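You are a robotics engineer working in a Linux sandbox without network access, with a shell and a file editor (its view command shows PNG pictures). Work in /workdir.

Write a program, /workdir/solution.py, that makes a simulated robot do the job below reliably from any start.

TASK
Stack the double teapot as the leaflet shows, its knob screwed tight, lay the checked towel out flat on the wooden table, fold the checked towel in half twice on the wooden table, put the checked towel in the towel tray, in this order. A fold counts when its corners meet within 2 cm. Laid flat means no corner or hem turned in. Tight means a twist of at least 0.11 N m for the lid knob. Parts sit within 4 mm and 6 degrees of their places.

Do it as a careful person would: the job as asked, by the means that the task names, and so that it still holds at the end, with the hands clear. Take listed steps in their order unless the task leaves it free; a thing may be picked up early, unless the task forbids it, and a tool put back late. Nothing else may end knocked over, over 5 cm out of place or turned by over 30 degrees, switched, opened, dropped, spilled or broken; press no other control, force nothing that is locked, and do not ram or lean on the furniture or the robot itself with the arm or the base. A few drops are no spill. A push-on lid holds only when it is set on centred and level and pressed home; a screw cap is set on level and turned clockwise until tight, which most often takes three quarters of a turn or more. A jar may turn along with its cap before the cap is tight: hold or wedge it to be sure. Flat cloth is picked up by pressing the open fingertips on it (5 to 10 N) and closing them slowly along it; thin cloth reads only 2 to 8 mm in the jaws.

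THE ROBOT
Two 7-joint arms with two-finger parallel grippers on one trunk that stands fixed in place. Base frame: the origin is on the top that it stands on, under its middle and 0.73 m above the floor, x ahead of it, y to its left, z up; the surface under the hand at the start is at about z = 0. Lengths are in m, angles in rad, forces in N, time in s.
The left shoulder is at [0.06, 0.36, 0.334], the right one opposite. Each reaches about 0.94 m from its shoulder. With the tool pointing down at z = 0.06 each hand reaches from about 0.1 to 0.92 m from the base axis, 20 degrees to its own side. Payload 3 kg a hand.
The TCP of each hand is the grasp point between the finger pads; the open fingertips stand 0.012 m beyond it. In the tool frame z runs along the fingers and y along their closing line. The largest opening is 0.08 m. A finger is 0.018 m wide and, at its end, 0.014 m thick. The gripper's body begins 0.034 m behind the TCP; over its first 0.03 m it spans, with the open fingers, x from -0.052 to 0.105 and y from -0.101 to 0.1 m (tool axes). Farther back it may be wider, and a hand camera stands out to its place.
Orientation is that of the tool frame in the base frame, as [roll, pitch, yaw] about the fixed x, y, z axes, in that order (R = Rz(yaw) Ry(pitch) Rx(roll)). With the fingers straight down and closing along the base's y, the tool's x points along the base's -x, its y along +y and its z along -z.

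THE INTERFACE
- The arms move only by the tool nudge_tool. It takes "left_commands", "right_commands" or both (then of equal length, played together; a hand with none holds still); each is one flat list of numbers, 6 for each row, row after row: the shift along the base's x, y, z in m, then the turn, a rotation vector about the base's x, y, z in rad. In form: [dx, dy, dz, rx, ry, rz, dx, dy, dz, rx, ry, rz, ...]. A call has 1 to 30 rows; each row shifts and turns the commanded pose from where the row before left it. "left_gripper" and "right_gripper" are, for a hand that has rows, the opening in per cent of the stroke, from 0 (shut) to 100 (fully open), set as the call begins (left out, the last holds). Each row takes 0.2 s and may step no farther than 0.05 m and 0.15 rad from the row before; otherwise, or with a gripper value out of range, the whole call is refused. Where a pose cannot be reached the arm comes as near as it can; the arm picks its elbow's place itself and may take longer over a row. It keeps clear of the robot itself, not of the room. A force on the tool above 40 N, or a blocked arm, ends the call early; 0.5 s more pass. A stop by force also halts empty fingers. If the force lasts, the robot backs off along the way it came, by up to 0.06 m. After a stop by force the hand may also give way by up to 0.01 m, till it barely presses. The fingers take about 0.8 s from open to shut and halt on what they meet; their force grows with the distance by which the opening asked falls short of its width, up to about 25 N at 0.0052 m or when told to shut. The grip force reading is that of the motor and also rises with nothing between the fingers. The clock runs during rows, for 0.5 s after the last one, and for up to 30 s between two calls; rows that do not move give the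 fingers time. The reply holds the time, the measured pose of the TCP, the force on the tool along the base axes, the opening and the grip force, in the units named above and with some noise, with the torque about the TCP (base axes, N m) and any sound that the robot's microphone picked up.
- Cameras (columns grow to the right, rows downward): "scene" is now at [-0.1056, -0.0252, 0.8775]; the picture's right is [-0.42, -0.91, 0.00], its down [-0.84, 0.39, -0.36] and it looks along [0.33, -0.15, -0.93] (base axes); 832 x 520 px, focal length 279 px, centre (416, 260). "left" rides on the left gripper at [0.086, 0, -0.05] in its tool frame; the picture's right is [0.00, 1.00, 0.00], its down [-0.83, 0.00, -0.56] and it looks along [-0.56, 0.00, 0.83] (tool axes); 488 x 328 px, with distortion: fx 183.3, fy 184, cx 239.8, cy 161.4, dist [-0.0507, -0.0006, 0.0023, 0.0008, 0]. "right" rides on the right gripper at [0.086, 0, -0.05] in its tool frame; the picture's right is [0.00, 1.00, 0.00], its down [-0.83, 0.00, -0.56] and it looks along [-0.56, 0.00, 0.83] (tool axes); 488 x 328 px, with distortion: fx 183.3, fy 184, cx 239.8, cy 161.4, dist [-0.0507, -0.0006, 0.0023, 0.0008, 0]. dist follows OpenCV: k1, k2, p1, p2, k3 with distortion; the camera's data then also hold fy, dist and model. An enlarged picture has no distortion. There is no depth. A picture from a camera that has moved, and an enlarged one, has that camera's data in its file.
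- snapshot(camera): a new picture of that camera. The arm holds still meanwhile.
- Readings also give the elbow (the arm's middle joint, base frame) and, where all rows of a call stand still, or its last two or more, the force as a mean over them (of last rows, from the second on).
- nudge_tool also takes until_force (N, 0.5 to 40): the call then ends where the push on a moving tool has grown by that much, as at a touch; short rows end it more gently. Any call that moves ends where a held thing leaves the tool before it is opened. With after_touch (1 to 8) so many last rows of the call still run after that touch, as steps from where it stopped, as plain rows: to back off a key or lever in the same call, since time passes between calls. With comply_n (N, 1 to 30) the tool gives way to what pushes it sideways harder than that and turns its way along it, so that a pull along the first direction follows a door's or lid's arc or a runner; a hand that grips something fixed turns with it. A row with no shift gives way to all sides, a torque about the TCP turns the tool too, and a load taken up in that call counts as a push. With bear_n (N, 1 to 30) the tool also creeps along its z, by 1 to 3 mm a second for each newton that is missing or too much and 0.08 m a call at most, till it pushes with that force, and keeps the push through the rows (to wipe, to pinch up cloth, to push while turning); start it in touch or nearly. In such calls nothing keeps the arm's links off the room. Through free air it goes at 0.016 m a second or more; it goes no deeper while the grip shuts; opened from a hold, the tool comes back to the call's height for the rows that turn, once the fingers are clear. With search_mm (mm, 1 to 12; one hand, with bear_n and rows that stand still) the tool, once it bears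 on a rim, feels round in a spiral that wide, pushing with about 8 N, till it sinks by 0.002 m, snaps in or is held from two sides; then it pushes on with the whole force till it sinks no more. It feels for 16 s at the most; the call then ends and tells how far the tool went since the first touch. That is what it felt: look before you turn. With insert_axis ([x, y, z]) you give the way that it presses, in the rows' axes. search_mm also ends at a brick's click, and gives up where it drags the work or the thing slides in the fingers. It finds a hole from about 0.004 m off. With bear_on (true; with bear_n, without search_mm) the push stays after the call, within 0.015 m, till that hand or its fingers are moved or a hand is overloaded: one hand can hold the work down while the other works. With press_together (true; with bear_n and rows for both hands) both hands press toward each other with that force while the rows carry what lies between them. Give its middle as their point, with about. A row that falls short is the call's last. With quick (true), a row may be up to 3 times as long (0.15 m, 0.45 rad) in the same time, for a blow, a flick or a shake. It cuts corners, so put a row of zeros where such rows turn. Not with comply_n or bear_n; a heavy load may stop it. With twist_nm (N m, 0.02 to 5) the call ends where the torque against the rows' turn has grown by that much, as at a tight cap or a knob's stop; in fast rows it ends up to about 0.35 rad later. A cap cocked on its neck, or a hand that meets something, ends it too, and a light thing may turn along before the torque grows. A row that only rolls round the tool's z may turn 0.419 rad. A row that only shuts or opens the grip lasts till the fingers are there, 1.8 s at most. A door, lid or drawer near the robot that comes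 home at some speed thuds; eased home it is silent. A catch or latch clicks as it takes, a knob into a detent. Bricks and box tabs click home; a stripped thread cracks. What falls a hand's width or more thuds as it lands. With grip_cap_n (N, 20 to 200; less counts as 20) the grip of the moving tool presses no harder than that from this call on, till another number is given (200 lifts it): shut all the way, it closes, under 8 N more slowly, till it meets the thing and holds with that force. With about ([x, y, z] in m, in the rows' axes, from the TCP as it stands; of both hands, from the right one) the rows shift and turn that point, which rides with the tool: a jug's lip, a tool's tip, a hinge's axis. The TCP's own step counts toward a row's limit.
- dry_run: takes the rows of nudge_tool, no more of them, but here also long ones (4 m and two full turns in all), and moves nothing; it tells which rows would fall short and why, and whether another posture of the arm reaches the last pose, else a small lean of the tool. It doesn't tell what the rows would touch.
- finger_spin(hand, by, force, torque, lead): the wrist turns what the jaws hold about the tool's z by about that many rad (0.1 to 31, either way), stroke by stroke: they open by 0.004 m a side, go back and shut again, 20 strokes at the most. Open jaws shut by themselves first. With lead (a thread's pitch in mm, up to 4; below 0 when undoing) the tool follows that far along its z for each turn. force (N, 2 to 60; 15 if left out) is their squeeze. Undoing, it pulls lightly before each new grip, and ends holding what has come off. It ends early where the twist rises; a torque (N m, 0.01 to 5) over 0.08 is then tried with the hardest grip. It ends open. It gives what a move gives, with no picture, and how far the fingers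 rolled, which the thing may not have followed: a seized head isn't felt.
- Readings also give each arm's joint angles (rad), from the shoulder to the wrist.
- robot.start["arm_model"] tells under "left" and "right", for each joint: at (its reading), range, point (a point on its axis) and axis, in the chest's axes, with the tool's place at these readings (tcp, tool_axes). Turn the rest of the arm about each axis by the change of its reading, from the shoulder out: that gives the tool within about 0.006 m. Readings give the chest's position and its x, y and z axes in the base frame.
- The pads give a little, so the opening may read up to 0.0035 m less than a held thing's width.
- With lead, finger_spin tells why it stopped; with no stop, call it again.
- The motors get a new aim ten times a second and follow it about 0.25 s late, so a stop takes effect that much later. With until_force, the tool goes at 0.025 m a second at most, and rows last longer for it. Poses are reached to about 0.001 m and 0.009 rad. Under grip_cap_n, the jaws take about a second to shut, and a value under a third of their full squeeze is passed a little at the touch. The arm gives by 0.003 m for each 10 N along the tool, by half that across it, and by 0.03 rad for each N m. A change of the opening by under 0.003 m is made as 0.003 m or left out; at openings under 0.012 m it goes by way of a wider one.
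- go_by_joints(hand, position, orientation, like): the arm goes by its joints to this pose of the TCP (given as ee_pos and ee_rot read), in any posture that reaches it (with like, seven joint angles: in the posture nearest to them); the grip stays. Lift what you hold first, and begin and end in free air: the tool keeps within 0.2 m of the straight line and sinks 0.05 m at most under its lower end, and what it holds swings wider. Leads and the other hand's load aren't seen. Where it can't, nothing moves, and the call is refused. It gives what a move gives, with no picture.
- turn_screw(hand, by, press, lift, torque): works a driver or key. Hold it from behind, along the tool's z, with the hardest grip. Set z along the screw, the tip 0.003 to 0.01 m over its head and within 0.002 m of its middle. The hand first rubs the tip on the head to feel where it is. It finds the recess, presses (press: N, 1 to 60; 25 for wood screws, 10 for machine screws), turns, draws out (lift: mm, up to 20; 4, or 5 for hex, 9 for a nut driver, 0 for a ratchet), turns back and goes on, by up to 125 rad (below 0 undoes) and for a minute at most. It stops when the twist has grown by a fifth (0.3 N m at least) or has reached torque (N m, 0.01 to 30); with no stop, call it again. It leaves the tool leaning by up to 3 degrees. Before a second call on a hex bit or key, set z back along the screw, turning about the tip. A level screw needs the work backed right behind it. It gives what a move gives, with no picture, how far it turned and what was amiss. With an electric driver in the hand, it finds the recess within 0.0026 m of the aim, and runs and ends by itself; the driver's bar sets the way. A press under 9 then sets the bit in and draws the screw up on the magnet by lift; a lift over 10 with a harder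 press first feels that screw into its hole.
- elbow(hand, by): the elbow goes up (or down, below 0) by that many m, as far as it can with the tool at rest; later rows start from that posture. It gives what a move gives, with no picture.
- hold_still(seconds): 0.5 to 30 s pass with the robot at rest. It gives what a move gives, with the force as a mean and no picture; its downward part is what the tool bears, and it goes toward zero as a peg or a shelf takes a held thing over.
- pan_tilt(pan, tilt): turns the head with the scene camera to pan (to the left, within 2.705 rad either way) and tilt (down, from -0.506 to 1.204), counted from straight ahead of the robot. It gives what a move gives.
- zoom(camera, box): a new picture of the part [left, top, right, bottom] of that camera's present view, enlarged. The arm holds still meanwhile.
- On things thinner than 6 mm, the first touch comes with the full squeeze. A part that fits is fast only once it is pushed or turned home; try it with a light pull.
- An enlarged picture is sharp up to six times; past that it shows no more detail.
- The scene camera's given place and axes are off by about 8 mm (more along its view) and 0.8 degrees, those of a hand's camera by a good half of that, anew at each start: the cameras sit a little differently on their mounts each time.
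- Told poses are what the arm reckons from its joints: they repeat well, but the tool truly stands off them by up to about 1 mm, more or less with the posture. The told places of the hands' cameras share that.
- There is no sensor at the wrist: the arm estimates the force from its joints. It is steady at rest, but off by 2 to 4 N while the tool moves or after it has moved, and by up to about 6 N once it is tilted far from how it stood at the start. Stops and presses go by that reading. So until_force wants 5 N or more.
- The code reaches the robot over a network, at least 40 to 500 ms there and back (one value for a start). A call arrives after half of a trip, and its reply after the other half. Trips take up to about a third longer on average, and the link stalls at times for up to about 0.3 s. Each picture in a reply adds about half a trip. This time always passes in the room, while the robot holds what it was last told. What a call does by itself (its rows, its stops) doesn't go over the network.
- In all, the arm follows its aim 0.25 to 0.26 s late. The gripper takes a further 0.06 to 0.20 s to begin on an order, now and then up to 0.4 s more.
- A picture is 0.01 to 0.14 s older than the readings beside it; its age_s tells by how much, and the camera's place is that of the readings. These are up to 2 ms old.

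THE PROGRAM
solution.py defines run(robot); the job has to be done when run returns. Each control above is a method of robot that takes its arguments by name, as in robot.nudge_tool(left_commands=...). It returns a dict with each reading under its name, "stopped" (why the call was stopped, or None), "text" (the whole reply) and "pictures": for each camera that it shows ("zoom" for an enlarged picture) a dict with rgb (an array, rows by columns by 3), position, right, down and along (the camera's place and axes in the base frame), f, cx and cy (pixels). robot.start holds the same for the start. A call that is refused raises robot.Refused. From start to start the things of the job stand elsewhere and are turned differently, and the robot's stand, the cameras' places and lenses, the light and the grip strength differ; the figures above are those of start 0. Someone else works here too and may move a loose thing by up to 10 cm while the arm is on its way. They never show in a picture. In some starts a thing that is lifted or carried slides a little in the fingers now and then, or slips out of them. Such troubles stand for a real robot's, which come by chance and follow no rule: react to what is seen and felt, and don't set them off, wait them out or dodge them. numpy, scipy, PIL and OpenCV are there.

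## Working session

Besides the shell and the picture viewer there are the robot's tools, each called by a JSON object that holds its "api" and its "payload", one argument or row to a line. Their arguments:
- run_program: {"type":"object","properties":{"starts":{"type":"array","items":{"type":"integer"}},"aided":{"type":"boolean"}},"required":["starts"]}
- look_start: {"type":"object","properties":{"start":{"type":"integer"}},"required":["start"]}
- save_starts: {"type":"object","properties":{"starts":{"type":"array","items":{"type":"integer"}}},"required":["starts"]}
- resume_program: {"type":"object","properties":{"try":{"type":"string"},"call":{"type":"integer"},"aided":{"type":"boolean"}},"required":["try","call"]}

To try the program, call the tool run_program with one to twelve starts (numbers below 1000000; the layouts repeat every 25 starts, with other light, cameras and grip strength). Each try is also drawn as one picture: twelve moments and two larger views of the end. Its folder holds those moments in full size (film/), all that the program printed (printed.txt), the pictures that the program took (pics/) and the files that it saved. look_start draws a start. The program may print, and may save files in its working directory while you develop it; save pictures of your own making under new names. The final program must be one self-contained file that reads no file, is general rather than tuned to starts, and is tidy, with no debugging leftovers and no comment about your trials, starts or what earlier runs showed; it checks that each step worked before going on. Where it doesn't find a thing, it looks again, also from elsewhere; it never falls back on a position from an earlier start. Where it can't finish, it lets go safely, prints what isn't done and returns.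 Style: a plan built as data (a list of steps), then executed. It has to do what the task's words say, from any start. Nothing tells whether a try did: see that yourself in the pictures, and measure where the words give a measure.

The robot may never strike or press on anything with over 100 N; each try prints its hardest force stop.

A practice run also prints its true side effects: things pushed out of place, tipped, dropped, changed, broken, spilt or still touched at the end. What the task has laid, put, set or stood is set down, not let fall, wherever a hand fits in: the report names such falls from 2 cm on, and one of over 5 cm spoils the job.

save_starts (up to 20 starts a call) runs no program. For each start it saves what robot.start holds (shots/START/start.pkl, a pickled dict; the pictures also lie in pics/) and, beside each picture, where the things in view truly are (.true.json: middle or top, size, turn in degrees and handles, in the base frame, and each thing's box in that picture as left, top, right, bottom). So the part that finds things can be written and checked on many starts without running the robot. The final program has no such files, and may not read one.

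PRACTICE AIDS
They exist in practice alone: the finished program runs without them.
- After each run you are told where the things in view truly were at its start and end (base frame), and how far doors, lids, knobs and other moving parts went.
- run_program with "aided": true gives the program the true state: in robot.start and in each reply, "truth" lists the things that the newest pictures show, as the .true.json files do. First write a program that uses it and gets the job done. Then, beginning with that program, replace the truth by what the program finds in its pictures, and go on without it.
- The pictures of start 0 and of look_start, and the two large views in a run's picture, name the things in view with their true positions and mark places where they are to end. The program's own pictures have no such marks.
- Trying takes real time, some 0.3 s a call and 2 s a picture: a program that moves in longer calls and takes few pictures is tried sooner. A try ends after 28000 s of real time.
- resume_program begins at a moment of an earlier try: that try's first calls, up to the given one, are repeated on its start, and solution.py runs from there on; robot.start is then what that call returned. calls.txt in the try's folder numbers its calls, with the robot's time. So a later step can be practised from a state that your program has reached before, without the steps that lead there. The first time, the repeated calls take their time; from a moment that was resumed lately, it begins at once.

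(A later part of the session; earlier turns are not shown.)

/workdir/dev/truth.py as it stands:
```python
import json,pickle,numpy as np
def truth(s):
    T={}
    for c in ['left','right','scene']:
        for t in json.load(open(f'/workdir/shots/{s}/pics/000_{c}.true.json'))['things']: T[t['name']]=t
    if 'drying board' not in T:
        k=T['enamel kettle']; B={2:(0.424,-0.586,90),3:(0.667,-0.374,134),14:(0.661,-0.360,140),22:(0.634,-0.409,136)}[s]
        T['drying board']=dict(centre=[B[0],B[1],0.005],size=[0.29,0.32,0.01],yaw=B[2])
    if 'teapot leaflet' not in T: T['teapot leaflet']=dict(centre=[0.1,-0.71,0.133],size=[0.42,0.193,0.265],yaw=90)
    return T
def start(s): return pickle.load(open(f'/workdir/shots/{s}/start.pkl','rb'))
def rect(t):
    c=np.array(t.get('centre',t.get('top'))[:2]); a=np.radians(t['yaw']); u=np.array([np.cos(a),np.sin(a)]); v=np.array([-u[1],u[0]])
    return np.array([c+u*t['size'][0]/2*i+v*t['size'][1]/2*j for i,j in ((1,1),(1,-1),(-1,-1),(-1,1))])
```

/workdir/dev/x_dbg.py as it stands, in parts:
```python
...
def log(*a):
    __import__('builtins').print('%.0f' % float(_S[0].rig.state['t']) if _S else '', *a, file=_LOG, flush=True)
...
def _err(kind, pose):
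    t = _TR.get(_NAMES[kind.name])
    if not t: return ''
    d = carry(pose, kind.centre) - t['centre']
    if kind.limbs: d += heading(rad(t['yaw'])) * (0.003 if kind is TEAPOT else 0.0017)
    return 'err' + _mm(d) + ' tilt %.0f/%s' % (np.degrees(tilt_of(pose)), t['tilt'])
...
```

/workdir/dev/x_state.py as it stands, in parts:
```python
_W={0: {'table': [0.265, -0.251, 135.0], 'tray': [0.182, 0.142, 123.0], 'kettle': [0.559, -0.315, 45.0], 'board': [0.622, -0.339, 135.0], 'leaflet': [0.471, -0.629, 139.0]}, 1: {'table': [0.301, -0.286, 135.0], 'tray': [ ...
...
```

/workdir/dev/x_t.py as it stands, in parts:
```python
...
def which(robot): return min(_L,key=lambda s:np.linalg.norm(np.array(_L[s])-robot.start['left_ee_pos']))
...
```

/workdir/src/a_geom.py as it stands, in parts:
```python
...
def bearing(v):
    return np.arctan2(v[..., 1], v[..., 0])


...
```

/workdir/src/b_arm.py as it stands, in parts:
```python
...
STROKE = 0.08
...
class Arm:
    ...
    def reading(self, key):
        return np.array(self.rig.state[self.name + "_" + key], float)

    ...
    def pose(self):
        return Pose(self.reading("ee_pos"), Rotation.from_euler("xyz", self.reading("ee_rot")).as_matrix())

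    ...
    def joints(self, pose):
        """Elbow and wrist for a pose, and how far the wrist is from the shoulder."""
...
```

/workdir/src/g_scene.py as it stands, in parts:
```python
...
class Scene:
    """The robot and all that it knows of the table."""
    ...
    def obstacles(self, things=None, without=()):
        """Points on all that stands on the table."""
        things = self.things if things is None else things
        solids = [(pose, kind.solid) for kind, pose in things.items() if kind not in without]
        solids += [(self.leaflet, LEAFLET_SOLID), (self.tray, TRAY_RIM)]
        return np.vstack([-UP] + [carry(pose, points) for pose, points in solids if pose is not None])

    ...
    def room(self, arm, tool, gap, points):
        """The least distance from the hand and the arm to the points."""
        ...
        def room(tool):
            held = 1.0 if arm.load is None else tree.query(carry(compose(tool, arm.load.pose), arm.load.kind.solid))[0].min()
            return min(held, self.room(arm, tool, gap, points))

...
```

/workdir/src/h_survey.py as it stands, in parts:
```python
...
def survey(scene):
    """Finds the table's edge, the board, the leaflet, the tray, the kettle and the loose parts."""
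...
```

```bash
cd /workdir && cat src/b_arm.py src/f_table.py; cat runs/100_start27/printed.txt | head -20; cat runs/100_start27/calls.txt | head -30; cat dev/x_whole.py
```

```text
# ---------------------------------------------------------------- arms

UPPER_ARM, FOREARM, WRIST_BACK, WRIST_SIDE = 0.3266, 0.3928, 0.207, 0.088
STROKE = 0.08


class Rig:
    """The robot with its latest readings."""

    def __init__(self, robot):
        self.robot = robot
        self.state = dict(robot.start)
        self.left, self.right = Arm(self, "left", rad(135)), Arm(self, "right", rad(225))

    def call(self, control, **arguments):
        reply = getattr(self.robot, control)(**arguments)
        self.state.update(reply)
        return reply

    def play(self, rows, gap=None, **options):
        """Plays rows, given by arm. Tells whether a stop that was asked for ended them."""
        count = len(next(iter(rows.values())))
        for part in np.array_split(np.arange(count), (count + 29) // 30):
            arguments = dict(options)
            for arm, own in rows.items():
                arguments[arm.name + "_commands"] = np.asarray(own, float)[part].ravel().tolist()
                if gap is not None:
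                    arguments[arm.name + "_gripper"] = float(np.clip(100 * gap / STROKE, 0, 100))
            stopped = self.call("nudge_tool", **arguments)["stopped"]
            if stopped and ("as was asked" in stopped or "by the amount" in stopped):
                return True
            if stopped:
                raise Trouble(stopped)
        return False

    def follow(self, paths, speed=0.22, **options):
        """Moves arms together through their poses, easing in and out at each."""
        rows = {arm: [] for arm in paths}
        last = {arm: arm.pose for arm in paths}
        for goals in zip(*paths.values()):
            legs = {arm: arm.leg(last[arm], goal) for arm, goal in zip(paths, goals)}
            for arm, own in paced(legs, speed).items():
                rows[arm] += own
            last = dict(zip(paths, goals))
        self.play(rows, **options)
        for arm, goal in last.items():
            if norm(arm.pose.p - goal.p) > 0.015:
                raise Trouble("the %s arm falls short" % arm.name)

    def allows(self, paths):
        """Asks the robot whether its arms could go through these poses."""
        rows = {arm.name + "_commands": np.ravel([row_between(a, b) for a, b in zip([arm.pose] + poses, poses)]).tolist()
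                for arm, poses in paths.items()}
        return not any("fall short" in key for key in self.robot.dry_run(**rows))


def row_between(a, b):
    return np.r_[b.p - a.p, rotvec(b.R @ a.R.T)]


def paced(legs, speed):
    """Rows for legs (functions from 0..1 to poses) that start and end slowly."""
    effort = 0.0
    for leg in legs.values():
        poses = [leg(u) for u in np.linspace(0, 1, 9)]
        steps = np.array([row_between(a, b) for a, b in zip(poses, poses[1:])])
        effort = max(effort, 8 * norm(steps[:, :3]).max() / (0.2 * speed), 8 * norm(steps[:, 3:]).max() / 0.14)
    for count in itertools.count(1):
        shares = np.minimum(0.5 * np.minimum(np.arange(1, count + 1), np.arange(count, 0, -1)), 1.0)
        if shares.sum() >= effort:
            break
    marks = np.r_[0, np.cumsum(shares) / shares.sum()]
    poses = {arm: [leg(u) for u in marks] for arm, leg in legs.items()}
    return {arm: [row_between(a, b) for a, b in zip(own, own[1:])] for arm, own in poses.items()}


class Arm:
    def __init__(self, rig, name, middle_yaw):
        self.rig, self.name, self.middle_yaw = rig, name, middle_yaw
        self.shoulder = np.array(rig.state["chest position"]) + rig.state["arm_model"][name]["point"][0]
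        self.mount, self.wood, self.load = np.zeros(6), None, None

    def reading(self, key):
        return np.array(self.rig.state[self.name + "_" + key], float)

    @property
    def pose(self):
        return Pose(self.reading("ee_pos"), Rotation.from_euler("xyz", self.reading("ee_rot")).as_matrix())

    @property
    def gap(self):
        return float(self.reading("finger_gap"))

    def azimuth(self, p):
        return bearing(p - self.shoulder)

    def radius(self, p):
        return norm((p - self.shoulder)[:2])

    def roll(self, pose):
        """How far the last joint stands from the middle of its range."""
        return wrap(tool_yaw(pose.R) - self.azimuth(pose.p) - self.middle_yaw)

    def joints(self, pose):
        """Elbow and wrist for a pose, and how far the wrist is from the shoulder."""
        outward = unit(np.cross(pose.R[:, 2], heading(self.azimuth(pose.p) - np.pi / 2))) * -1
        wrist = pose.p - WRIST_BACK * pose.R[:, 2] - WRIST_SIDE * outward
        span, along = norm(wrist - self.shoulder), unit(wrist - self.shoulder)
        run = min((UPPER_ARM ** 2 - FOREARM ** 2 + span ** 2) / (2 * span), UPPER_ARM)
        rise = np.sqrt(max(UPPER_ARM ** 2 - run ** 2, 0))
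        return self.shoulder + run * along + rise * unit(UP - along[2] * along), wrist, span

    def strain(self, pose):
        """1 where the arm would be stretched too far, -1 where it would be cramped or its elbow swing far back, else 0."""
        elbow, _, span = self.joints(pose)
        return int(span > 0.712) - int(span < 0.215 or (elbow - self.shoulder) @ heading(self.azimuth(pose.p)) < -0.165)

    def reaches(self, pose):
        return not self.strain(pose) and abs(self.roll(pose)) < rad(152)

    def leg(self, a, b):
        """The way between two poses: straight if short, else round the shoulder."""
        start, sweep = self.azimuth(a.p), wrap(self.azimuth(b.p) - self.azimuth(a.p))
        yaw, spin = tool_yaw(a.R), sweep + self.roll(b) - self.roll(a)
        near = min(self.radius(a.p), self.radius(b.p))
        curved = self.radius((a.p + b.p) / 2) < min(near, 0.36) - 0.01

        def pose_at(u):
            p = a.p + u * (b.p - a.p)
            if curved:
                reach = self.radius(a.p) + u * (self.radius(b.p) - self.radius(a.p))
                p = at_height(self.shoulder + reach * heading(start + u * sweep), p[2])
            return Pose(p, tool_rot(yaw + u * spin, unit((1 - u) * a.R[:, 2] + u * b.R[:, 2])))

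        return pose_at

    def go(self, *poses, **options):
        return self.rig.follow({self: poses}, **options)

    def nudge(self, by, count=1, spin=0.0, rest=0, **options):
        rows = [np.r_[np.asarray(by) / count, UP * spin / count]] * count + [np.zeros(6)] * rest
        return self.rig.play({self: rows}, **options)

    def set_gap(self, gap):
        self.nudge(0 * UP, gap=gap)
        return self.gap


# ---------------------------------------------------------------- the table

CELL = 0.005
GRID = np.stack(np.meshgrid(np.arange(-0.15, 1.15, CELL), np.arange(-1.1, 0.6, CELL), [0.0]), -1)[:, :, 0]


def painted(views, colour, points=GRID):
    return np.any([view.paint(colour, points) for view in views], axis=0)


def largest(mask):
    _, labels, stats, _ = cv2.connectedComponentsWithStats(mask.astype(np.uint8))
    return labels == 1 + stats[1:, cv2.CC_STAT_AREA].argmax() if len(stats) > 1 else mask


def grown(mask, cells):
    """The mask grown by that many cells, or shrunk if they are below 0."""
    return (cv2.dilate if cells > 0 else cv2.erode)(mask.astype(np.uint8), disc(abs(cells))) > 0


def filled(mask):
    return cv2.fillConvexPoly(np.zeros(mask.shape, np.uint8), cv2.convexHull(cv2.findNonZero(mask.astype(np.uint8))), 1) > 0


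class Table:
    """Its top as far as it was seen, with the directions out (to the front edge) and along (to the right)."""

    def __init__(self, views):
        self.bare = largest(grown(grown(painted(views, "wood"), -1), 1))
        if self.bare.sum() * CELL ** 2 < 0.1:
            raise Trouble("the table is not in view")
        self.top = filled(self.bare)
        rim = GRID[self.bare & grown(~self.bare & painted(views, "cool") & ~grown(self.top, -5), 2)]
        angles = rad(np.arange(-20, 66, 0.5))
        depths = rim @ heading(angles).T
        limits = np.percentile(depths, 95, axis=0)
        index = np.exp(-np.abs(depths - limits) / 0.012).sum(0).argmax()
        self.facing, self.edge = angles[index], np.median(depths[depths[:, index] > limits[index] - 0.025, index]) - CELL / 2
        self.out, self.along = heading(self.facing), heading(self.facing - np.pi / 2)

    def spots(self, middle, reach, every=1):
        points = GRID[::every, ::every][grown(self.top, 2)[::every, ::every]]
        return points[norm((points - middle)[:, :2]) < reach]


def find_tray(views):
    """The tray's pose, with y along its length, or None unless all of it is in view."""
    points = GRID[largest(grown(grown(painted(views, "yellow", GRID + UP * TRAY_TOP), -1), 1))]
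    if len(points) < 100:
        return None
    middle, size, angle = cv2.minAreaRect(points[:, :2].astype(np.float32))
    if np.abs(np.sort(size) - 2 * TRAY_HALF).max() > 0.025:
        return None
    return Pose(at_height(middle, 0), turned(rad(angle) + (size[0] > size[1]) * np.pi / 2))


1 4.0 s nudge_tool
2 4.1 s zoom
3 7.1 s nudge_tool
4 7.2 s zoom
5 7.5 s zoom
6 7.8 s zoom
7 8.1 s zoom
8 8.4 s zoom
9 10.8 s nudge_tool
10 10.9 s zoom
11 14.8 s nudge_tool
12 15.0 s zoom
13 19.1 s nudge_tool
14 19.2 s zoom
15 23.9 s nudge_tool
16 24.1 s zoom
17 33.8 s nudge_tool
18 35.2 s nudge_tool
19 39.4 s nudge_tool
20 39.6 s zoom
21 45.2 s nudge_tool
22 45.3 s zoom
23 49.2 s nudge_tool
24 49.4 s zoom
import json
_D={}
def rec(sc,label,**k):
    if 'checked towel' not in _TR: return
    T=sc.table; B=np.array([T.along,T.out,UP]).T; f=lambda p:np.round(1000*np.asarray(p)@B,1).tolist()
    _D.setdefault(label,[]).append(dict(C=f(truth()),top=_TR['checked towel']['top_z'],l=f(sc.left.pose.p),r=f(sc.right.pose.p),g=[sc.left.gap,sc.right.gap],c=_N[0],t=sc.rig.state['t'],**{a:f(b) for a,b in k.items()})); json.dump(_D,open('data.json','w'))
def stage(sc,label):
    if label!='free': sc.right.rig.call('zoom',camera='right',box=[0,0,488,328])
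    rec(sc,label)
    if label=='free': C=truth(); log('  TRAY',spread(C),ts(C-C[2]*[1,1,0]),_TR['checked towel']['top_z'],'c%d'%_N[0])
def seen(sc,corner): sc.corner=corner; rec(sc,'seen',corner=corner)
def chosen(spared,lean):
    if spared or lean not in (20,35,45): log('  drape',spared,lean)
_wrap('scoop',lambda r,sc,k,*a:stage(sc,'held' if k is END_SCOOP else 'spine'))
_wrap('look_at_towel',lambda r,sc,*a:rec(sc,'look',quad=r))
def _surveyed(r,sc):
    json.dump([sc.right.mount.tolist(),sc.right.wood.tolist()],open('mount.json','w'))
    bad=[k.name+_err(k,p) for k,p in sc.things.items() if _NAMES[k.name] in _TR and norm(carry(p,k.centre)-_TR[_NAMES[k.name]]['centre'])>0.012]
    if bad: log('  survey',*bad)
_wrap('survey',_surveyed)
_trouble_with2=trouble_with; _T=[0]
class Stop(Exception): pass
def trouble_with(scene,name,action,*a):
    t=_trouble_with2(scene,name,action,*a)
    if t is not None and ('towel' in name):
        _T[0]+=1
        if _T[0]>4: raise Stop
    return t
_run=run
def run(robot):
    try: _run(robot)
    except Stop: pass
```

```bash
cd /workdir && cat dev/x_dbg.py dev/x_t.py dev/gen.py; ls runs/100_start27 runs/100_start27/pics; cat runs/100_start27/log* | head -20; cat lg
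```

```text
# ---- development tracing
import time as _time, traceback as _tb
np.set_printoptions(precision=4, suppress=True, linewidth=170)
VERBOSE = 0
def print(*a): pass
_JL = open('joints.txt','w'); _LOG = open('log.txt', 'w'); _S = []; _TR = {}
_NAMES = dict(kettle='enamel kettle', teapot='enamel teapot', strainer='tea strainer', lid='teapot lid', knob='lid knob', collar='knob collar')
def log(*a):
    __import__('builtins').print('%.0f' % float(_S[0].rig.state['t']) if _S else '', *a, file=_LOG, flush=True)
def _mm(v): return '(' + ' '.join('%.1f' % (1000 * x) for x in v) + ')'
def _err(kind, pose):
    t = _TR.get(_NAMES[kind.name])
    if not t: return ''
    d = carry(pose, kind.centre) - t['centre']
    if kind.limbs: d += heading(rad(t['yaw'])) * (0.003 if kind is TEAPOT else 0.0017)
    return 'err' + _mm(d) + ' tilt %.0f/%s' % (np.degrees(tilt_of(pose)), t['tilt'])
_Scene_init = Scene.__init__
def _init(self, robot):
    if 'arm_model' not in robot.start:
        robot.start['arm_model'] = {'left': {'point': [[0.06, 0.36, 0]]}, 'right': {'point': [[0.06, -0.36, 0]]}}; robot.start['chest position'] = [0, 0, 0.334]
    _Scene_init(self, robot); _S.append(self)
Scene.__init__ = _init
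_call = Rig.call; _N = [0, 0]
def _traced_call(self, control, **kw):
    r = _call(self, control, **kw); _N[0] += 1; _N[1] += control == 'zoom'
    if 'right_joint angles' in r: __import__('builtins').print(_N[0],*np.round(np.r_[r['left_joint angles'],r['right_joint angles'],r['left_ee_pos'],r['right_ee_pos'],r['left_elbow'],r['right_elbow'],r['left_finger_gap']*10,r['right_finger_gap']*10,r['left_wrist_force'][2],r['right_wrist_force'][2]],3),file=_JL,flush=True)
    for t in r.get('truth') or []: _TR[t['name']] = t
    extra = [x for x in r['text'].split('\n') if 'heard' in x or 'short' in x or 'reach' in x]
    if r['stopped'] and 'limit at 40' in r['stopped']: log('   spike',r['stopped'][8:28],_N[0])
    elif (r['stopped'] and 'as was asked' not in r['stopped']) or extra: log('   call', _N[0], str(r['stopped'])[8:80], [x[:5] + x[x.rfind('(row'):][:75] for x in extra], r.get('right_ee_pos'))
    return r
Rig.call = _traced_call
def _wrap(name, show):
    f = globals()[name]
    def g(*a, **k):
        t0 = _time.process_time(); r = f(*a, **k); m = show(r, *a, **k)
        if m: log(name, m, '[c%d p%d %.1fs]' % (_N[0], _N[1], _time.process_time() - t0))
        return r
    globals()[name] = g
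if 0: _wrap('fit', lambda r, kind, poses, views, span, rise=1, *a, **k: None if span == 0.015 or span == 0.016 else '%s %.2f %s %s' % (kind.name, r[0], _mm(r[1].p), _err(kind, r[1])))
if 0: _wrap('calibrate', lambda r, s: _mm(s.right.mount))
if 0: _wrap('detect', lambda r, kind, *a: kind.name + str([(round(float(q), 2), p.p[:2].round(3).tolist()) for q, p in r]))
if VERBOSE: _wrap('choose_grasp', lambda r, s, kind, pose, things, leans=0, *a, **k: None if leans == (0,) else kind.name + (' None' if r is None else ' lean %.0f tilt %.0f roll %.0f' % (np.degrees(angle_between(-r.R[:, 2], pose.R[:, 2])), np.degrees(angle_between(r.R[:, 2], -UP)), np.degrees(s.right.roll(r)))))
if VERBOSE: _wrap('pick', lambda r, s, kind, tool: 'gap %.4f' % s.right.gap)
if VERBOSE: _wrap('feel_way', lambda r, arm, g, *a, **k: '%s dz %.1f' % (r, 1000 * (arm.pose.p[2] - g.p[2])))
if VERBOSE: _wrap('set_down', lambda r, s, g: _mm(s.right.pose.p))
if VERBOSE: _wrap('seen_in_hand', lambda r, s, v: _err(s.right.load.kind, compose(s.right.pose, s.right.load.pose)))
_trouble_with = trouble_with
def trouble_with(scene, name, action, *a):
    t0 = _N[0]; t = _trouble_with(scene, name, action, *a)
    if t is not None: log('TROUBLE', name[:22], '|', str(t)[:90], 'c%d-%d' % (t0, _N[0]))
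    elif name not in ('backing off', 'letting go'): _OK.append('%s c%d' % (name.split()[2 if name.startswith('put the') or name.startswith('set') else 0], _N[0])); _done(scene, name)
    return t
_OK = []
def _done(scene, name):
    if name.startswith('screw') or name.endswith('the tray'): log('ok', *_OK); _OK.clear()
_allows = Rig.allows
def _traced_allows(self, paths): _N[0] += 1; return _allows(self, paths)
Rig.allows = _traced_allows
# ---- towel harness
_L={0: [0.5923, 0.0338, 0.3231], 1: [0.6083, -0.0785, 0.3212], 2: [0.4851, -0.0084, 0.3271], 3: [0.6003, -0.0188, 0.306], 4: [0.6047, 0.0371, 0.3303], 5: [0.4834, -0.0389, 0.3798], 6: [0.6394, 0.0254, 0.3905], 7: [0.5347, 0.0123, 0.3251], 8: [0.5367, -0.0232, 0.3087], 9: [0.5669, 0.0525, 0.3565], 10: [0.557, -0.0549, 0.3454], 11: [0.5328, 0.0478, 0.3874], 12: [0.5755, 0.0202, 0.2984], 13: [0.6123, 0.01, 0.343], 14: [0.4835, -0.0402, 0.3624], 15: [0.6558, 0.0258, 0.3743], 16: [0.6169, -0.0519, 0.2944], 17: [0.5571, -0.0508, 0.3551], 18: [0.5583, -0.0457, 0.3456], 19: [0.5971, -0.0014, 0.3179], 20: [0.5279, -0.0221, 0.2838], 21: [0.4845, 0.0264, 0.3851], 22: [0.5513, -0.0948, 0.3177], 23: [0.4846, 0.0174, 0.3115], 24: [0.5566, -0.0557, 0.3205]}
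def which(robot): return min(_L,key=lambda s:np.linalg.norm(np.array(_L[s])-robot.start['left_ee_pos']))
def ts(p):
    T=_S[0].table; return str(np.round(np.asarray(p)@np.array([T.along,T.out,UP]).T*1000).astype(int).tolist()).replace(' ','')
def truth(): return np.array(_TR['checked towel']['own_corners'])
def spread(C): return int(1000*max(norm(a-b) for a in C for b in C))
def _look(r,sc,*a):
    m='%.4f %s mis %.0f c%d'%(sc.outline.area,np.round(1000*sides_of(r)).astype(int),1000*sc.outline.misfit(r),_N[0])
    if 'checked towel' in _TR:
        C=truth(); A=sc.outline.area
        if A>0.09: m+=' open %s top %s z %s'%(_TR['checked towel']['lies_open'],_TR['checked towel']['top_z'],(1000*C[[0,3],2]).astype(int))
        elif norm(C[0]-C[1])<0.08 and norm(C[0]-C[3])>0.2: m+=' F1 %s %s hem %s'%(ts(C[0]-C[1]),ts(C[3]-C[2]),ts(r[:2].mean(0)-C.mean(0)))
        elif spread(C)<250: m+=' F2 %d %s z%.0f'%(spread(C),ts(C-getattr(sc,'corner',C.mean(0))*[1,1,0]),1000*_TR['checked towel']['top_z'])
    if sc.outline.area>0.075 or 'F' in m or sc.outline.area<0.05: log('  see',m)
_wrap('look_at_towel',_look)
_wrap('pinch',lambda r,sc,g,*a:log('  pinch',*['%s %.1f %s'%(a.name[0],1000*a.gap,a.noted) for a in g]))
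def note(g):
    for a in g: a.noted='(F%.0f z%.1f)'%(a.reading('wrist_force')[2],1000*(a.pose.p[2]-g[a].p[2]))
_wrap('slide',lambda r,sc,a,p:log('  slide',ts(p[1].p-p[0].p),ts(p[2].p-p[1].p)))
def peek(a): a.rig.call('zoom',camera=a.name,box=[120,110,360,271])
def quick_survey(sc):
    PARTS.clear(); survey(sc); T=sc.table
    if 0: log('edge err %.0f facing %.1f'%(1000*(T.edge-np.array(_TR['wooden table']['top'])@T.out-0.395),np.degrees(T.facing)+90-_TR['wooden table']['yaw']),'tray',sc.tray is not None and ts(sc.tray.p-at_height(_TR['towel tray'].get('top',_TR['towel tray'].get('centre')),0)),'leaflet',sc.leaflet is not None)
    sc.right.go(within_reach(sc.right,Pose(at_height(sc.right.pose.p,0.3),sc.right.pose.R))); sc.things=finished_stack(sc)
def fake_scene(robot,n=None):
    """scene from the truth of start n (< 25); calibrates the camera unless an earlier run did"""
    n=which(robot) if n is None else n; w=_W[n%25]; sc=Scene(robot); sc.n=n; P=lambda k,z=0,a=0:Pose(at_height(w[k],z),turned(rad(w[k][2]+a)))
    tb=sc.table=Table.__new__(Table); f=rad(w['table'][2]-90); tb.facing=f; tb.out,tb.along=heading(f),heading(f-np.pi/2); tb.edge=P('table').p@tb.out+0.395
    sc.board=P('board',0,-90); l=P('leaflet',0,-90); sc.leaflet=shifted(l,l.R@[0.0965,0,0]); sc.tray=P('tray'); k=P('kettle',BOARD_TOP); sc.things[KETTLE]=shifted(k,0.0017*k.R[:,0])
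    if n in _M: sc.right.mount,sc.right.wood=np.array(_M[n][0]),np.array(_M[n][1])
    else:
        sc.travel(sc.left,PARKED,gap=STROKE); sc.travel(sc.right,overhead(sc,in_lane(sc,0.25,0)),gap=STROKE); look(sc.right); calibrate(sc)
        __import__('json').dump([sc.right.mount.tolist(),sc.right.wood.tolist()],open('mount.json','w'))
        sc.right.go(within_reach(sc.right,Pose(at_height(sc.right.pose.p,0.3),sc.right.pose.R)))
    for kind in HANDLING: sc.things[kind]=seat_of(kind,sc.things)
    sc.towel=in_lane(sc,0.2,0); return sc
def tiny(sc,at=None,r=0.2):
    P=getattr(sc,'cam',None) or sc.rig.call('snapshot',camera='scene')['pictures']['scene']; sc.cam=P
    d=(sc.towel if at is None else at)-np.array(P['position']); z=d@P['along']; u=P['f']*(d@P['right'])/z+P['cx']; v=P['f']*(d@P['down'])/z+P['cy']; r=P['f']*r/z
    sc.rig.call('zoom',camera='scene',box=[int(x) for x in (max(u-1.6*r,0),max(v-r,0),u+1.6*r,v+r)]); return truth()
def resumed(robot,back=0.14):
    n,name=_R[min(_R,key=lambda t:abs(t-robot.start['t']))]; sc=fake_scene(robot,n); sc.towel=in_lane(sc,back,0); log('from',name); return sc
def state(sc,label,arm=None):
    C=tiny(sc,r=0.16); o=getattr(sc,'origin',None)
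    if o is None: o=sc.origin=C[0]*[1,1,0]
    log('  ',label,spread(C),ts(C-o)); return C
def packet(robot,n):
    sc=fake_scene(robot,n); sc.towel=in_lane(sc,0.14,0); return sc
def shove(sc,arm,start,way,steps,gap,cam=None,label='push',z=0.0005):
    cam=way if cam is None else cam
    grip=max((grip_at(start,cam*s) for s in (1,-1)),key=lambda g:-abs(arm.roll(g)))
    sc.travel(arm,shifted(grip,UP*0.03),gap=gap); press_on(arm,grip,0); arm.nudge(UP*z,1)
    for d in steps:
        persist(arm.go,shifted(arm.pose,way*d),speed=0.03); state(sc,label)
    peek(arm)
    arm.go(shifted(arm.pose,-way*0.008),within_reach(arm,shifted(arm.pose,UP*0.05-way*0.008)),speed=0.1)
def rel(sc,label,o=None):
    C=tiny(sc,r=0.2); log('  ',label,ts(C-(sc.right.pose.p*[1,1,0] if o is None else o))); return C
_wrap('scoop',lambda r,sc,k,g,*a:log('  scoop',*['%s %.1f %s'%(a.name[0],1000*a.gap,a.noted) for a in g]))
def seen(sc,corner):
    sc.corner=corner
    if 'checked towel' in _TR: C=truth(); log('  corner',ts(C[2:]-corner),'held',ts(C[:2]-sc.right.pose.p))
def stage(sc,label):
    if label not in STAGES: return
    sc.right.rig.call('zoom',camera='right',box=[0,30,488,358-30]) if label in('held','up','down','free') else peek(sc.right)
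    if 'checked towel' in _TR: C=truth(); o=getattr(sc,'corner',C[2]*[1,1,0]); log('  ',label,spread(C),ts(C-o),'tcp',ts(min(sc.arms,key=lambda a:norm(a.pose.p-o)).pose.p-o))
def probe(sc,label):
    if not getattr(sc,'probing',0): return
    sc.right.rig.call('zoom',camera='right',box=[60,70,420,312]); C=truth()
    log('  ',label,ts(C-sc.base),'F%.0f z%.1f'%(sc.right.reading('wrist_force')[2],1000*(sc.right.pose.p[2]-TIPS)))
STAGES=('held',)
"""writes dev/x_state.py: true layouts and the mounts measured in earlier runs"""
import glob,json,re,sys,os; sys.path.insert(0,'/workdir/dev')
from truth import truth,start
W={}
for n in range(25):
    T=truth(n); t=T['towel tray']; k=T['enamel kettle']; b=T['drying board']; l=T['teapot leaflet']; w=T['wooden table']
    W[n]=dict(table=w['top'][:2]+[w['yaw']],tray=t.get('top',t.get('centre'))[:2]+[t['yaw']],kettle=k['centre'][:2]+[k['yaw']],board=b['centre'][:2]+[b['yaw']],leaflet=l['centre'][:2]+[l['yaw']])
M={}
for f in sorted(glob.glob('/workdir/runs/*/mount.json')): M[int(re.search(r'start(\d+)',f)[1])]=json.load(open(f))
open('/workdir/dev/x_state.py','w').write('\n_W=%r\n_M=%r\n'%(W,M))
R={}
for l in open('/workdir/dev/points.txt'):
    for a in l.split():
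        run,st,c=a.split(':'); t=[float(x.split()[1]) for x in open('/workdir/runs/%s_start%s/calls.txt'%(run,st)) if x.split()[0]==c][0]; R[t]=(int(st),a)
open('/workdir/dev/x_state.py','a').write('_R=%r\n'%R)
runs/100_start27:
calls.txt
film
film.png
joints.txt
log.txt
pics
printed.txt
solution.py

runs/100_start27/pics:
000_left.json
000_left.png
000_right.json
000_right.png
000_scene.json
000_scene.png
002_zoom.json
002_zoom.png
005_zoom.json
005_zoom.png
006_zoom.json
006_zoom.png
007_zoom.json
007_zoom.png
008_zoom.json
008_zoom.png
009_zoom.json
009_zoom.png
011_zoom.json
011_zoom.png
014_zoom.json
014_zoom.png
016_zoom.json
016_zoom.png
019_zoom.json
019_zoom.png
025_zoom.json
025_zoom.png
028_zoom.json
028_zoom.png
030_zoom.json
030_zoom.png
24 TROUBLE move parts that would  | no clear way for the right arm c16-16
49 TROUBLE move parts that would  | no clear way for the right arm c18-24
49 TROUBLE move parts that would  | no clear way for the right arm c24-24
49 TROUBLE move parts that would  | no clear way for the right arm c24-24
#!/bin/bash
# lg RUN [width]: logs of a run
for d in /workdir/runs/$1_start*; do echo "-- $(basename $d)"; cut -c1-${2:-200} $d/log.txt; done
```

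```bash
cd /workdir && cat src/i_grasp.py src/j_teapot.py src/d_shapes.py
```

```text
# ---------------------------------------------------------------- taking and setting down the teapot's parts

# touch: height on the part at which the fingers take it; base: what it goes on; rise: its foot above that of its base.
Handling = namedtuple("Handling", "touch width base rise")
HANDLING = {TEAPOT: Handling(0.073, 0.060, KETTLE, 0.092), STRAINER: Handling(0.050, 0.059, TEAPOT, 0.037),
            LID: Handling(0.030, 0.004, STRAINER, 0.048), COLLAR: Handling(0.006, 0.0285, LID, 0.022),
            KNOB: Handling(0.012, 0.025, LID, 0.032)}
Load = namedtuple("Load", "kind pose")
SMALL_LEANS, ALL_LEANS = (0, 10, 20), (0, 10, 20, 35, 45, 55, 67, 80, 90)


def opening(kind):
    return min(STROKE, max(HANDLING[kind].width + 0.018, 0.03))


def backed_off(kind, tool):
    """The tool drawn back till the fingers are clear of the part."""
    return shifted(tool, -tool.R[:, 2] * (kind.height - HANDLING[kind].touch + 0.022))


def holds(arm):
    if arm.load is not None and abs(arm.gap - HANDLING[arm.load.kind].width + 0.0005) > 0.0025 + 0.03 * arm.gap:
        arm.load = None
    return arm.load is not None


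def crowding(scene, kind, tool, points):
    """The cost of working at a pose: 0 with room to spare, infinite where the arm cannot."""
    arm = scene.right
    poses = [tool, backed_off(kind, tool)]
    if not all(arm.reaches(pose) for pose in poses):
        return np.inf
    room = min(scene.room(arm, pose, opening(kind), points) for pose in poses)
    return np.inf if room < 0.002 else 150 * max(0.014 - room, 0)


def choose_grasp(scene, kind, pose, things, leans=SMALL_LEANS, onward=lambda load: 0):
    """The cheapest way to take a part from among these things, or None; onward tells the cost of what follows."""
    arm, axis = scene.right, pose.R[:, 2]
    beneath = scene.stacked if pose.p[2] > 0.06 else []
    points = np.vstack([scene.obstacles(things, [kind] + beneath)] + [carry(pose, limb) for limb in kind.hulls[1:] if kind.limbs])
    level = unit(np.cross(UP, axis) + [1e-6, 0, 0])
    options = []
    for spin, lean in itertools.product(rad(np.arange(0, 360, 15)), {rad(way * lean) for lean in leans for way in (1, -1)}):
        closing = turn(axis * spin) @ level
        pointing = turn(closing * lean) @ -axis
        R, deep = np.column_stack([np.cross(closing, pointing), closing, pointing]), abs(lean) > 0.5
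        for aside in (0, -0.005, 0.005) if pointing[2] < -0.6 and abs(closing[2]) < 0.45 else ():
            tool = Pose(pose.p + axis * HANDLING[kind].touch + R @ [aside, 0, 0 if deep else -0.007], R)
            awkward = 6 * abs(lean) + 3 * abs(closing[2]) + 2 * (1 + pointing[2]) + 500 * abs(aside)
            options.append((awkward + 0.2 * abs(arm.roll(tool) - arm.roll(arm.pose)), tool, 0.009 if deep else 0.0035))
    cheapest, choice = np.inf, None
    for cost, tool, spare in sorted(options, key=lambda option: option[0]):
        if cost > cheapest:
            break
        lift = max(0.001 - min(scene.headroom(tool, gap)[0] for gap in (opening(kind), HANDLING[kind].width)), 0)
        if lift < spare:
            tool = shifted(tool, -lift * tool.R[:, 2])
            cost += 400 * lift + crowding(scene, kind, tool, points)
            cost += onward(Load(kind, compose(inverse(tool), pose))) if cost < cheapest else 0
            if cost < cheapest:
                cheapest, choice = cost, tool
    return choice


def choose_setting(scene, load, goals, points):
    """The cost and the tool's pose for the easiest of these poses of the held part."""
    arm = scene.right
    tools = [compose(goal, inverse(load.pose)) for goal in goals]
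    costs = [crowding(scene, load.kind, tool, points) + 0.2 * abs(arm.roll(tool) - arm.roll(arm.pose)) + max(abs(arm.roll(tool)) - 2.2, 0) for tool in tools]
    return min(costs), tools[int(np.argmin(costs))]


def spun(pose):
    return [Pose(pose.p, turned(angle) @ pose.R) for angle in rad(np.arange(0, 360, 20))]


def feel_way(arm, goal, beyond=0.0, force=6.0):
    """Moves straight to the goal, and up to beyond past it, till it touches; tells whether it got to the goal."""
    way = unit(goal.p - arm.pose.p)
    for more in (0, 1.5, 3):
        rest = goal.p + beyond * way - arm.pose.p
        arm.nudge(rest, int(norm(rest) / 0.004) + 1, until_force=force + more)
        if (goal.p - arm.pose.p) @ way < 0.003:
            return True
    return False


def pick(scene, kind, tool):
    """Takes a part and lifts it, after a last look that it is still where it was."""
    arm, pose = scene.right, scene.things[kind]
    scene.travel(arm, backed_off(kind, tool), gap=STROKE)
    score, seen = fit(kind, [pose], [look(arm, ball(carry(pose, kind.centre), 1.3 * norm(kind.solid - kind.centre).max()))], 0.004, 0, FLAT)
    if score < 0.25 or norm(seen.p - pose.p) > 0.003:
        raise Trouble("the %s is no longer where it was" % kind.name)
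    tool = shifted(tool, seen.p - pose.p)
    arm.go(backed_off(kind, tool), gap=opening(kind))
    if not feel_way(arm, tool, force=9.0):
        raise Trouble("the fingers met something above the " + kind.name)
    arm.set_gap(0)
    local = compose(inverse(arm.pose), seen)
    arm.load = Load(kind, shifted(local, [0, -carry(local, UP * HANDLING[kind].touch)[1], 0]))
    if holds(arm):
        del scene.things[kind]
        arm.go(within_reach(arm, shifted(arm.pose, UP * (0.06 if pose.p[2] > 0.06 else 0.03))), speed=0.1)
    if not holds(arm):
        scene.things[kind] = pose
        raise Trouble("the fingers missed the " + kind.name)


def release(scene):
    """Lets go of the part where it is and draws the fingers off it."""
    arm, kind = scene.right, scene.right.load.kind
    scene.things[kind], arm.load = compose(arm.pose, arm.load.pose), None
    arm.set_gap(opening(kind))
    arm.go(backed_off(kind, arm.pose), speed=0.1)


def seen_in_hand(scene, view):
    """Corrects the held part's pose in the hand where a picture shows that it has slid or swung."""
    arm, kind = scene.right, scene.right.load.kind
    pose = compose(arm.pose, arm.load.pose)
    unmoved = quality(kind.edges, refine(kind.edges, pose, [view], (0.0002, 0.0002, 0.0001, 0.003, 0.003, 1e-4), (0.001, 0.0006)), [view])
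    swung = [about(pose, UP * HANDLING[kind].touch, turn(arm.load.pose.R[1] * angle)) for angle in rad([0, -5, 5, -10, 10, -17, 17])]
    found = fit(kind, swung, [view], 0.006, 0.006, thorough=True)[1]
    if quality(kind.edges, found, [view]) > max(unmoved + 0.06, 0.3):
        arm.load = Load(kind, compose(inverse(arm.pose), found))
    hide_thing([view], kind, compose(arm.pose, arm.load.pose))


def free_places(scene, kind, things):
    """Upright poses on bare, flat wood from which the part is easily taken while these things stand."""
    arm, table = scene.right, scene.table
    spots = GRID[::5, ::5][grown(table.bare, -(kind.radius + 0.02) / CELL)[::5, ::5]]
    spots[:, 2] = BOARD_TOP * (scene.off_board(spots) < 0)
    size = norm(kind.solid[:, :2]).max()
    apart = cKDTree(scene.obstacles(without=[kind])[:, :2]).query(spots[:, :2])[0] - size
    spots = spots[(np.abs(scene.off_board(spots)) > kind.radius + 0.01) & (apart > 0.03) & (spots @ table.out < table.edge - 0.07)]
    costs = norm(spots - scene.things[KETTLE].p) + 3 * np.maximum(np.abs(norm((spots - arm.shoulder)[:, :2]) - 0.52) - 0.12, 0)
    places = (Pose(spot, np.eye(3)) for spot in spots[np.argsort(costs)][:150:2])
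    return list(itertools.islice((place for place in places if choose_grasp(scene, kind, place, things, (0,))), 8))


def set_down(scene, goals):
    """Sets the held part down at the easiest of these poses."""
    arm, kind = scene.right, scene.right.load.kind
    cost, tool = choose_setting(scene, arm.load, goals, scene.obstacles())
    if np.isinf(cost):
        raise Trouble("no room to set the %s down" % kind.name)
    scene.travel(arm, shifted(tool, UP * 0.02))
    feel_way(arm, tool, 0.006)
    release(scene)


def set_aside(scene, kind, things):
    """Moves a part to a handy place, upright if the hand can do that in one go, else turned so that it can next time."""
    pose, points = scene.things[kind], scene.obstacles(without=[kind])
    places = free_places(scene, kind, things)
    upright = [goal for place in places for goal in spun(place)]
    lying = []
    for place, aside in itertools.product(places, (0, -0.8, 0.8)):
        R = turned(scene.right.azimuth(place.p) + np.pi + aside - bearing(pose.R[:, 2])) @ pose.R
        lying.append(Pose(at_height(place.p - R @ kind.centre, place.p[2] - (kind.solid @ R[2]).min()), R))
    for goals in (upright, lying) if places else ():
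        costs = {}

        def onward(load):
            key = tuple(load.pose.R[:, 2].round(2))
            if key not in costs:
                costs[key] = choose_setting(scene, load, goals, points)[0]
            return costs[key]

        tool = choose_grasp(scene, kind, pose, scene.things, ALL_LEANS, onward)
        if tool is not None:
            pick(scene, kind, tool)
            return set_down(scene, goals)
    raise Trouble("no way to take the " + kind.name)


# ---------------------------------------------------------------- the teapot

SCREW_STROKE, ROLL_START = 5.2, -3.3
GIVE = 0.00046
STUD_FOOT = 0.217


def seat_of(kind, things):
    """The pose that a part is to have in the stack."""
    base = HANDLING[kind].base
    mouth = carry(things[base], UP * base.height)
    return Pose(mouth + UP * (HANDLING[kind].rise - base.height), turned(bearing(things[KETTLE].R[:, 0])))


def settings(scene, kind):
    seat = seat_of(kind, scene.things)
    return [seat] if kind.limbs else spun(seat)


def finished_stack(scene):
    """The things as they will stand when all is stacked."""
    things = dict(scene.things)
    for kind in HANDLING:
        things[kind] = things[kind] if kind in scene.stacked else seat_of(kind, things)
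    return things


def clear_the_way(scene):
    """Moves the parts that the growing stack would put out of the arm's reach."""
    stack = finished_stack(scene)
    for index, kind in list(enumerate(HANDLING))[1:]:
        things = dict(scene.things)
        things.update({earlier: stack[earlier] for earlier in list(HANDLING)[:index]})

        def blocked():
            return choose_grasp(scene, kind, scene.things[kind], things) is None

        if kind not in scene.things or tilt_of(scene.things[kind]) > rad(35) or blocked():
            for _ in range(4):
                locate(scene, kind)
                if not blocked():
                    break
                set_aside(scene, kind, things)


def fetch(scene, kind):
    """Takes a part in such a way that it can be put in its place."""
    for _ in range(3):
        pose, points = locate(scene, kind), scene.obstacles(without=scene.stacked + [kind])
        goals = settings(scene, kind)[::3]
        tool = choose_grasp(scene, kind, pose, scene.things, onward=lambda load: choose_setting(scene, load, goals, points)[0])
        if tool is not None:
            return pick(scene, kind, tool)
        set_aside(scene, kind, scene.things)
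    raise Trouble("no way to take the " + kind.name)


def find_stack_again(scene):
    """Looks from higher up for the stack, which is not where it was."""
    arm, top = scene.right, scene.stacked[-1]
    pose = scene.things[top]
    scene.travel(arm, within_reach(arm, Pose(carry(pose, UP * (top.height + 0.2)) - 0.09 * arm.pose.R[:, 0], arm.pose.R)))
    view = look(arm, ball(carry(pose, top.centre), 0.17))
    if arm.load is not None:
        hide_thing([view], arm.load.kind, compose(arm.pose, arm.load.pose))
    score, found = fit(top, [scan(top.edges, pose, [view], 0.004, 0.12, 0)[1]], [view], 0.005, 0, FLAT)
    if score < 0.25:
        raise Trouble("the %s is not in view" % top.name)
    for kind in scene.stacked:
        scene.things[kind] = shifted(scene.things[kind], found.p - pose.p)
    if top.limbs:
        scene.things[top] = with_limbs(top, found, [view])[1]


def line_up(scene, kind):
    """Brings the held part over its place, measuring both in one picture; gives the tool's pose with the part seated."""
    arm, base = scene.right, HANDLING[kind].base
    for attempt in range(3):
        cost, tool = choose_setting(scene, arm.load, settings(scene, kind), scene.obstacles(without=scene.stacked))
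        if np.isinf(cost):
            raise Trouble("the %s cannot be brought to its place as it is held" % kind.name)
        hover = UP * (base.height - HANDLING[kind].rise + 0.012)
        scene.travel(arm, shifted(tool, hover - 1.1 * kind.radius * unit(at_height(tool.R[:, 0], 0))))
        if not holds(arm):
            raise Trouble("the %s has left the fingers" % kind.name)
        held = compose(arm.pose, arm.load.pose)
        view = look(arm, np.vstack([carry(held, 1.15 * kind.hulls[0]), carry(scene.things[base], base.edges[1][1] * [1.2, 1.2, 1])]))
        seen_in_hand(scene, view)
        score, found = fit(base, [scene.things[base]], [view], 0.005, 0, FLAT)
        if score > SURE:
            scene.things[base] = found
            held, seat = compose(arm.pose, arm.load.pose), seat_of(kind, scene.things)
            R = seat.R if kind.limbs else swing(held.R[:, 2], UP) @ held.R
            tool = compose(Pose(seat.p, R), inverse(arm.load.pose))
            arm.go(shifted(tool, hover), speed=0.1)
            arm.go(shifted(tool, hover - UP * 0.006))
            return tool
        find_stack_again(scene)
    raise Trouble("the %s is not clearly seen" % base.name)


def stack(scene, kind):
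    """Puts a part in its place in the stack and checks that it sits there."""
    arm = scene.right
    if not holds(arm):
        fetch(scene, kind)
    for _ in range(3):
        seated = line_up(scene, kind)
        if feel_way(arm, seated, 0.005):
            break
        arm.go(shifted(arm.pose, UP * 0.025), speed=0.1)
    else:
        raise Trouble("the %s does not go into its place" % kind.name)
    release(scene)
    if not inspect(scene, kind, scene.things[kind]):
        raise Trouble("the %s is not on the stack" % kind.name)
    pose, seat = scene.things[kind], seat_of(kind, scene.things)
    off = carry(pose, kind.centre) - carry(seat, kind.centre)
    askew = norm(rotvec(pose.R @ seat.R.T)) if kind.limbs else tilt_of(pose)
    if norm(off[:2]) > 0.0035 or abs(off[2]) > 0.0035 or askew > rad(5 if kind.radius > 0.02 else 9):
        raise Trouble("the %s does not sit right" % kind.name)
    scene.stacked.append(kind)


def screw_knob(scene):
    """Screws the knob down while pressing on it, which keeps the lid from turning along, and tries whether it is tight."""
    arm = scene.right
    stud = at_height(carry(scene.things[KNOB], KNOB.centre) + carry(scene.things[LID], UP * LID.height), 0) / 2 + UP * STUD_FOOT

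    def stroke(height, press, angle, **options):
        back = arm.reading("joint angles")[6] - (ROLL_START if angle > 2 else min(0.0, arm.reading("joint angles")[6]))
        arm.set_gap(0.038)
        arm.go(Pose(stud + UP * height, tool_rot(tool_yaw(arm.pose.R))))
        arm.nudge(0 * UP, int(back / 0.4) + 1, back)
        if abs(arm.set_gap(0) - HANDLING[KNOB].width) > 0.004:
            raise Trouble("the knob is not between the fingers")
        arm.nudge(-UP * GIVE * press, 2 + (press > 12), rest=int(press > 12))
        tight = arm.nudge(-UP * 0.0001 * angle, int(angle / (0.38 if angle > 2 else 0.12)) + 1, -angle, **options)
        arm.go(Pose(stud + UP * height, arm.pose.R), speed=0.02)
        return tight

    scene.travel(arm, Pose(stud + UP * 0.045, tool_rot(tool_yaw(arm.pose.R))), gap=0.038)
    for strokes in (5, 2, 2):
        for _ in range(strokes):
            stroke(0.019, 10, SCREW_STROKE)
        stroke(0.0135, 26, 1.2)
        if stroke(0.0135, 22, 0.5, twist_nm=0.13):
            break
    else:
        raise Trouble("the knob does not get tight")
    arm.set_gap(0.045)
    arm.go(shifted(arm.pose, UP * 0.05), speed=0.1)


# ---------------------------------------------------------------- the things' shapes (sizes in mm)

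AROUND = heading(np.arange(64) * np.pi / 32)
BOARD_TOP = 0.010


def circles(*profile, every=1):
    """Points on circles given as (radius, height)."""
    return np.vstack([(r * AROUND[::every] + h * UP) / 1000 for r, h in profile])


def line(*corners):
    """Points along a line through corners given as (x, height)."""
    return np.vstack([np.linspace([a[0], 0, a[1]], [b[0], 0, b[1]], 4) for a, b in zip(corners, corners[1:])]) / 1000


def tube(points, radius):
    return (points[:, None] + radius / 1000 * np.vstack([np.eye(3), -np.eye(3)])).reshape(-1, 3)


def ball(middle, radius):
    return middle + radius * unit(box([-1] * 3, [1] * 3).tolist() + np.vstack([np.eye(3), -np.eye(3)]).tolist())


def axes_tilted(*tilts):
    """Upright, and all round at each of these tilts in degrees."""
    return [UP] + [np.cos(rad(tilt)) * UP + np.sin(rad(tilt)) * way for tilt in tilts for way in AROUND[::8 if tilt < 12 else 4 if tilt < 45 else 2]]


# edges: (number of probes, points of a convex piece), from the top down; colours: (class, points); hulls: convex
# pieces that make it up; axes: the ways it may lean; limbs: the colours that tell how it is turned.
class Kind:
    def __init__(self, name, edges, colours, hulls, axes, limbs=()):
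        self.name, self.edges, self.colours, self.hulls, self.axes, self.limbs = name, edges, colours, hulls, axes, limbs
        self.solid = np.vstack(hulls)
        self.height = self.solid[:, 2].max()
        self.centre, self.radius = UP * self.height / 2, norm(hulls[0][:, :2]).max()

    def resting(self, middle, axis=UP):
        """Its pose with its middle above a point, its lowest point between the table's and the board's top."""
        R = swing(UP, axis)
        return Pose(at_height(middle - R @ self.centre, BOARD_TOP / 2 - (self.solid @ R[2]).min()), R)


def pot(name, rim, body, handle, spout, axes):
    edges = [(50, circles(rim[0])), (50, circles(rim[1])), (60, circles(*body))]
    hulls = [circles((0.7 * body[0][0], 0), *body, *rim, every=2)] + np.split(tube(handle, 11), 3) + np.split(tube(spout, 11), 3)
    return Kind(name, edges, [("blue", circles(*body[3:], every=4)), ("cool", circles((0.6 * rim[0][0], rim[0][1]), every=8))],
                hulls, axes, [("grey", handle[2:9]), ("blue", spout[2:])])


KETTLE = pot("kettle", [(41.8, 100), (45.45, 100)], [(66, 18), (71, 38), (70, 49), (67.5, 58), (61, 69), (52, 79)],
             line((72, 81), (98, 84), (109, 73), (109, 29)), line((-78, 37), (-94, 51), (-99, 71), (-105, 91)), [UP])
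TEAPOT = pot("teapot", [(27, 79), (30, 79)], [(47, 20), (53, 33), (52, 41), (49, 49), (43, 56), (36, 62)],
             line((54, 59), (74, 60), (82, 51), (82, 23)), line((-62, 35), (-70, 49), (-72, 60), (-75, 69)), axes_tilted(8, 16))
STRAINER = Kind("strainer",
                [(50, circles((29.5, 55))), (40, circles((27.2, 55))), (40, circles((22.75, 44))),
                 (40, circles((29.5, 46), (29.5, 55))), (40, circles((21, 0), (23, 44)))],
                [("grey", circles((12, 42), (0, 30), every=8))],
                [circles((21, 0), (22, 22), (29.5, 46), (29.5, 55), every=4)], axes_tilted(8, 16, 79))
LID = Kind("lid", [(24, circles((2.2, 21), (2.2, 39))), (70, circles((29.7, 15))), (50, circles((29.7, 7), (29.7, 15)))],
           [("blue", circles((13, 20), (22, 17), every=8))],
           [circles((26, 0), (29.7, 15), (15, 20), every=4), circles((2, 21), (2, 30), (2, 39), every=16)], axes_tilted(8, 16, 24))
COLLAR = Kind("collar", [(60, circles((14.2, 8))), (20, circles((4, 8))), (20, circles((3.3, 6.1)))],
              [("grey", circles((9, 8), every=4))], [circles((14.2, 0), (14.2, 8), every=4)], axes_tilted(10, 20, 32))
KNOB = Kind("knob", [(30, circles((8, 20))), (40, circles((12.5, 16))), (50, circles((12.3, 0), (12.5, 16)))],
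            [("dark", circles((3, 20), (7, 20), every=8))], [circles((12.5, 0), (12.5, 16), (8, 20), every=4)], axes_tilted(11, 24, 90))


def sheet(corner, first, second, step):
    """Points that cover a parallelogram."""
    a, b = (np.linspace(0, 1, int(norm(side) / step) + 2) for side in (np.array(first), np.array(second)))
    return (np.array(corner) + a[:, None, None] * first + b[:, None] * second).reshape(-1, 3)


BOARD_HALF = np.array([0.16, 0.145])
BOARD_EDGES = [(160, box([*-BOARD_HALF, BOARD_TOP], [*BOARD_HALF, BOARD_TOP])[::2])]
LEAFLET_FACE = np.array([-0.0965, 0, 0.265])
LEAFLET_SOLID = np.vstack([sheet([x, -0.21, 0], [0, 0.42, 0], LEAFLET_FACE * [way, 1, 1], 0.025) for x, way in ((0, 1), (-0.193, -1))])
LEAFLET_COLOURS = [("light", np.vstack([np.linspace([0, -0.2, 0], [0, 0.2, 0], 11) + share * LEAFLET_FACE for share in (0.03, 0.3)])),
                   ("wood", np.vstack([np.linspace([0.01, -0.2, 0], [0.01, 0.2, 0], 11), box([-0.01, -0.225, 0], [0, 0.225, 0])]))]
TRAY_HALF, TRAY_TOP = np.array([0.1025, 0.135]), 0.03
TRAY_RIM = np.vstack([np.linspace(a, b, 25) for a, b in itertools.combinations(box([*-TRAY_HALF, TRAY_TOP], [*TRAY_HALF, TRAY_TOP])[::2], 2)
                      if (a == b).sum() == 2])


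def tilt_of(pose):
    return angle_between(pose.R[:, 2], UP)
```

```bash
cd /workdir && cat > dev/x_e.py <<'EOF'
def run(robot):
    sc=Scene(robot); survey(sc); w=_W[which(robot)]
    log('leaflet',None if sc.leaflet is None else (sc.leaflet.p,np.degrees(bearing(sc.leaflet.R[:,0]))),w['leaflet'])
    log('tray',None if sc.tray is None else sc.tray.p,w['tray'],'board',sc.board.p,w['board'],'facing',np.degrees(sc.table.facing),sc.table.edge)
    a=sc.right; log(a.pose.p,a.joints(a.pose),a.reading('elbow'),sc.room(a,a.pose,STROKE,sc.obstacles()))
    for k,p in sc.things.items(): log(k.name,p.p,_err(k,p))
EOF
./mx dev/x_whole.py; grep -n "def find_leaflet" -A22 src/*.py | cut -d- -f3-
```

```text
src/e_fit.py:169:def find_leaflet(views, spots, facing):
    """Score and pose of the foot of the leaflet's front."""
    found = []
    for R in (turned(facing + rad(a)) for a in range(-27, 28, 3)):
        scores = colour_share(LEAFLET_COLOURS, views, lambda points: spots[:, None] + points @ R.T)
        found.append((scores.max(), Pose(spots[scores > scores.max() - 0.01].mean(0), R)))
    return best(found)[0]
```

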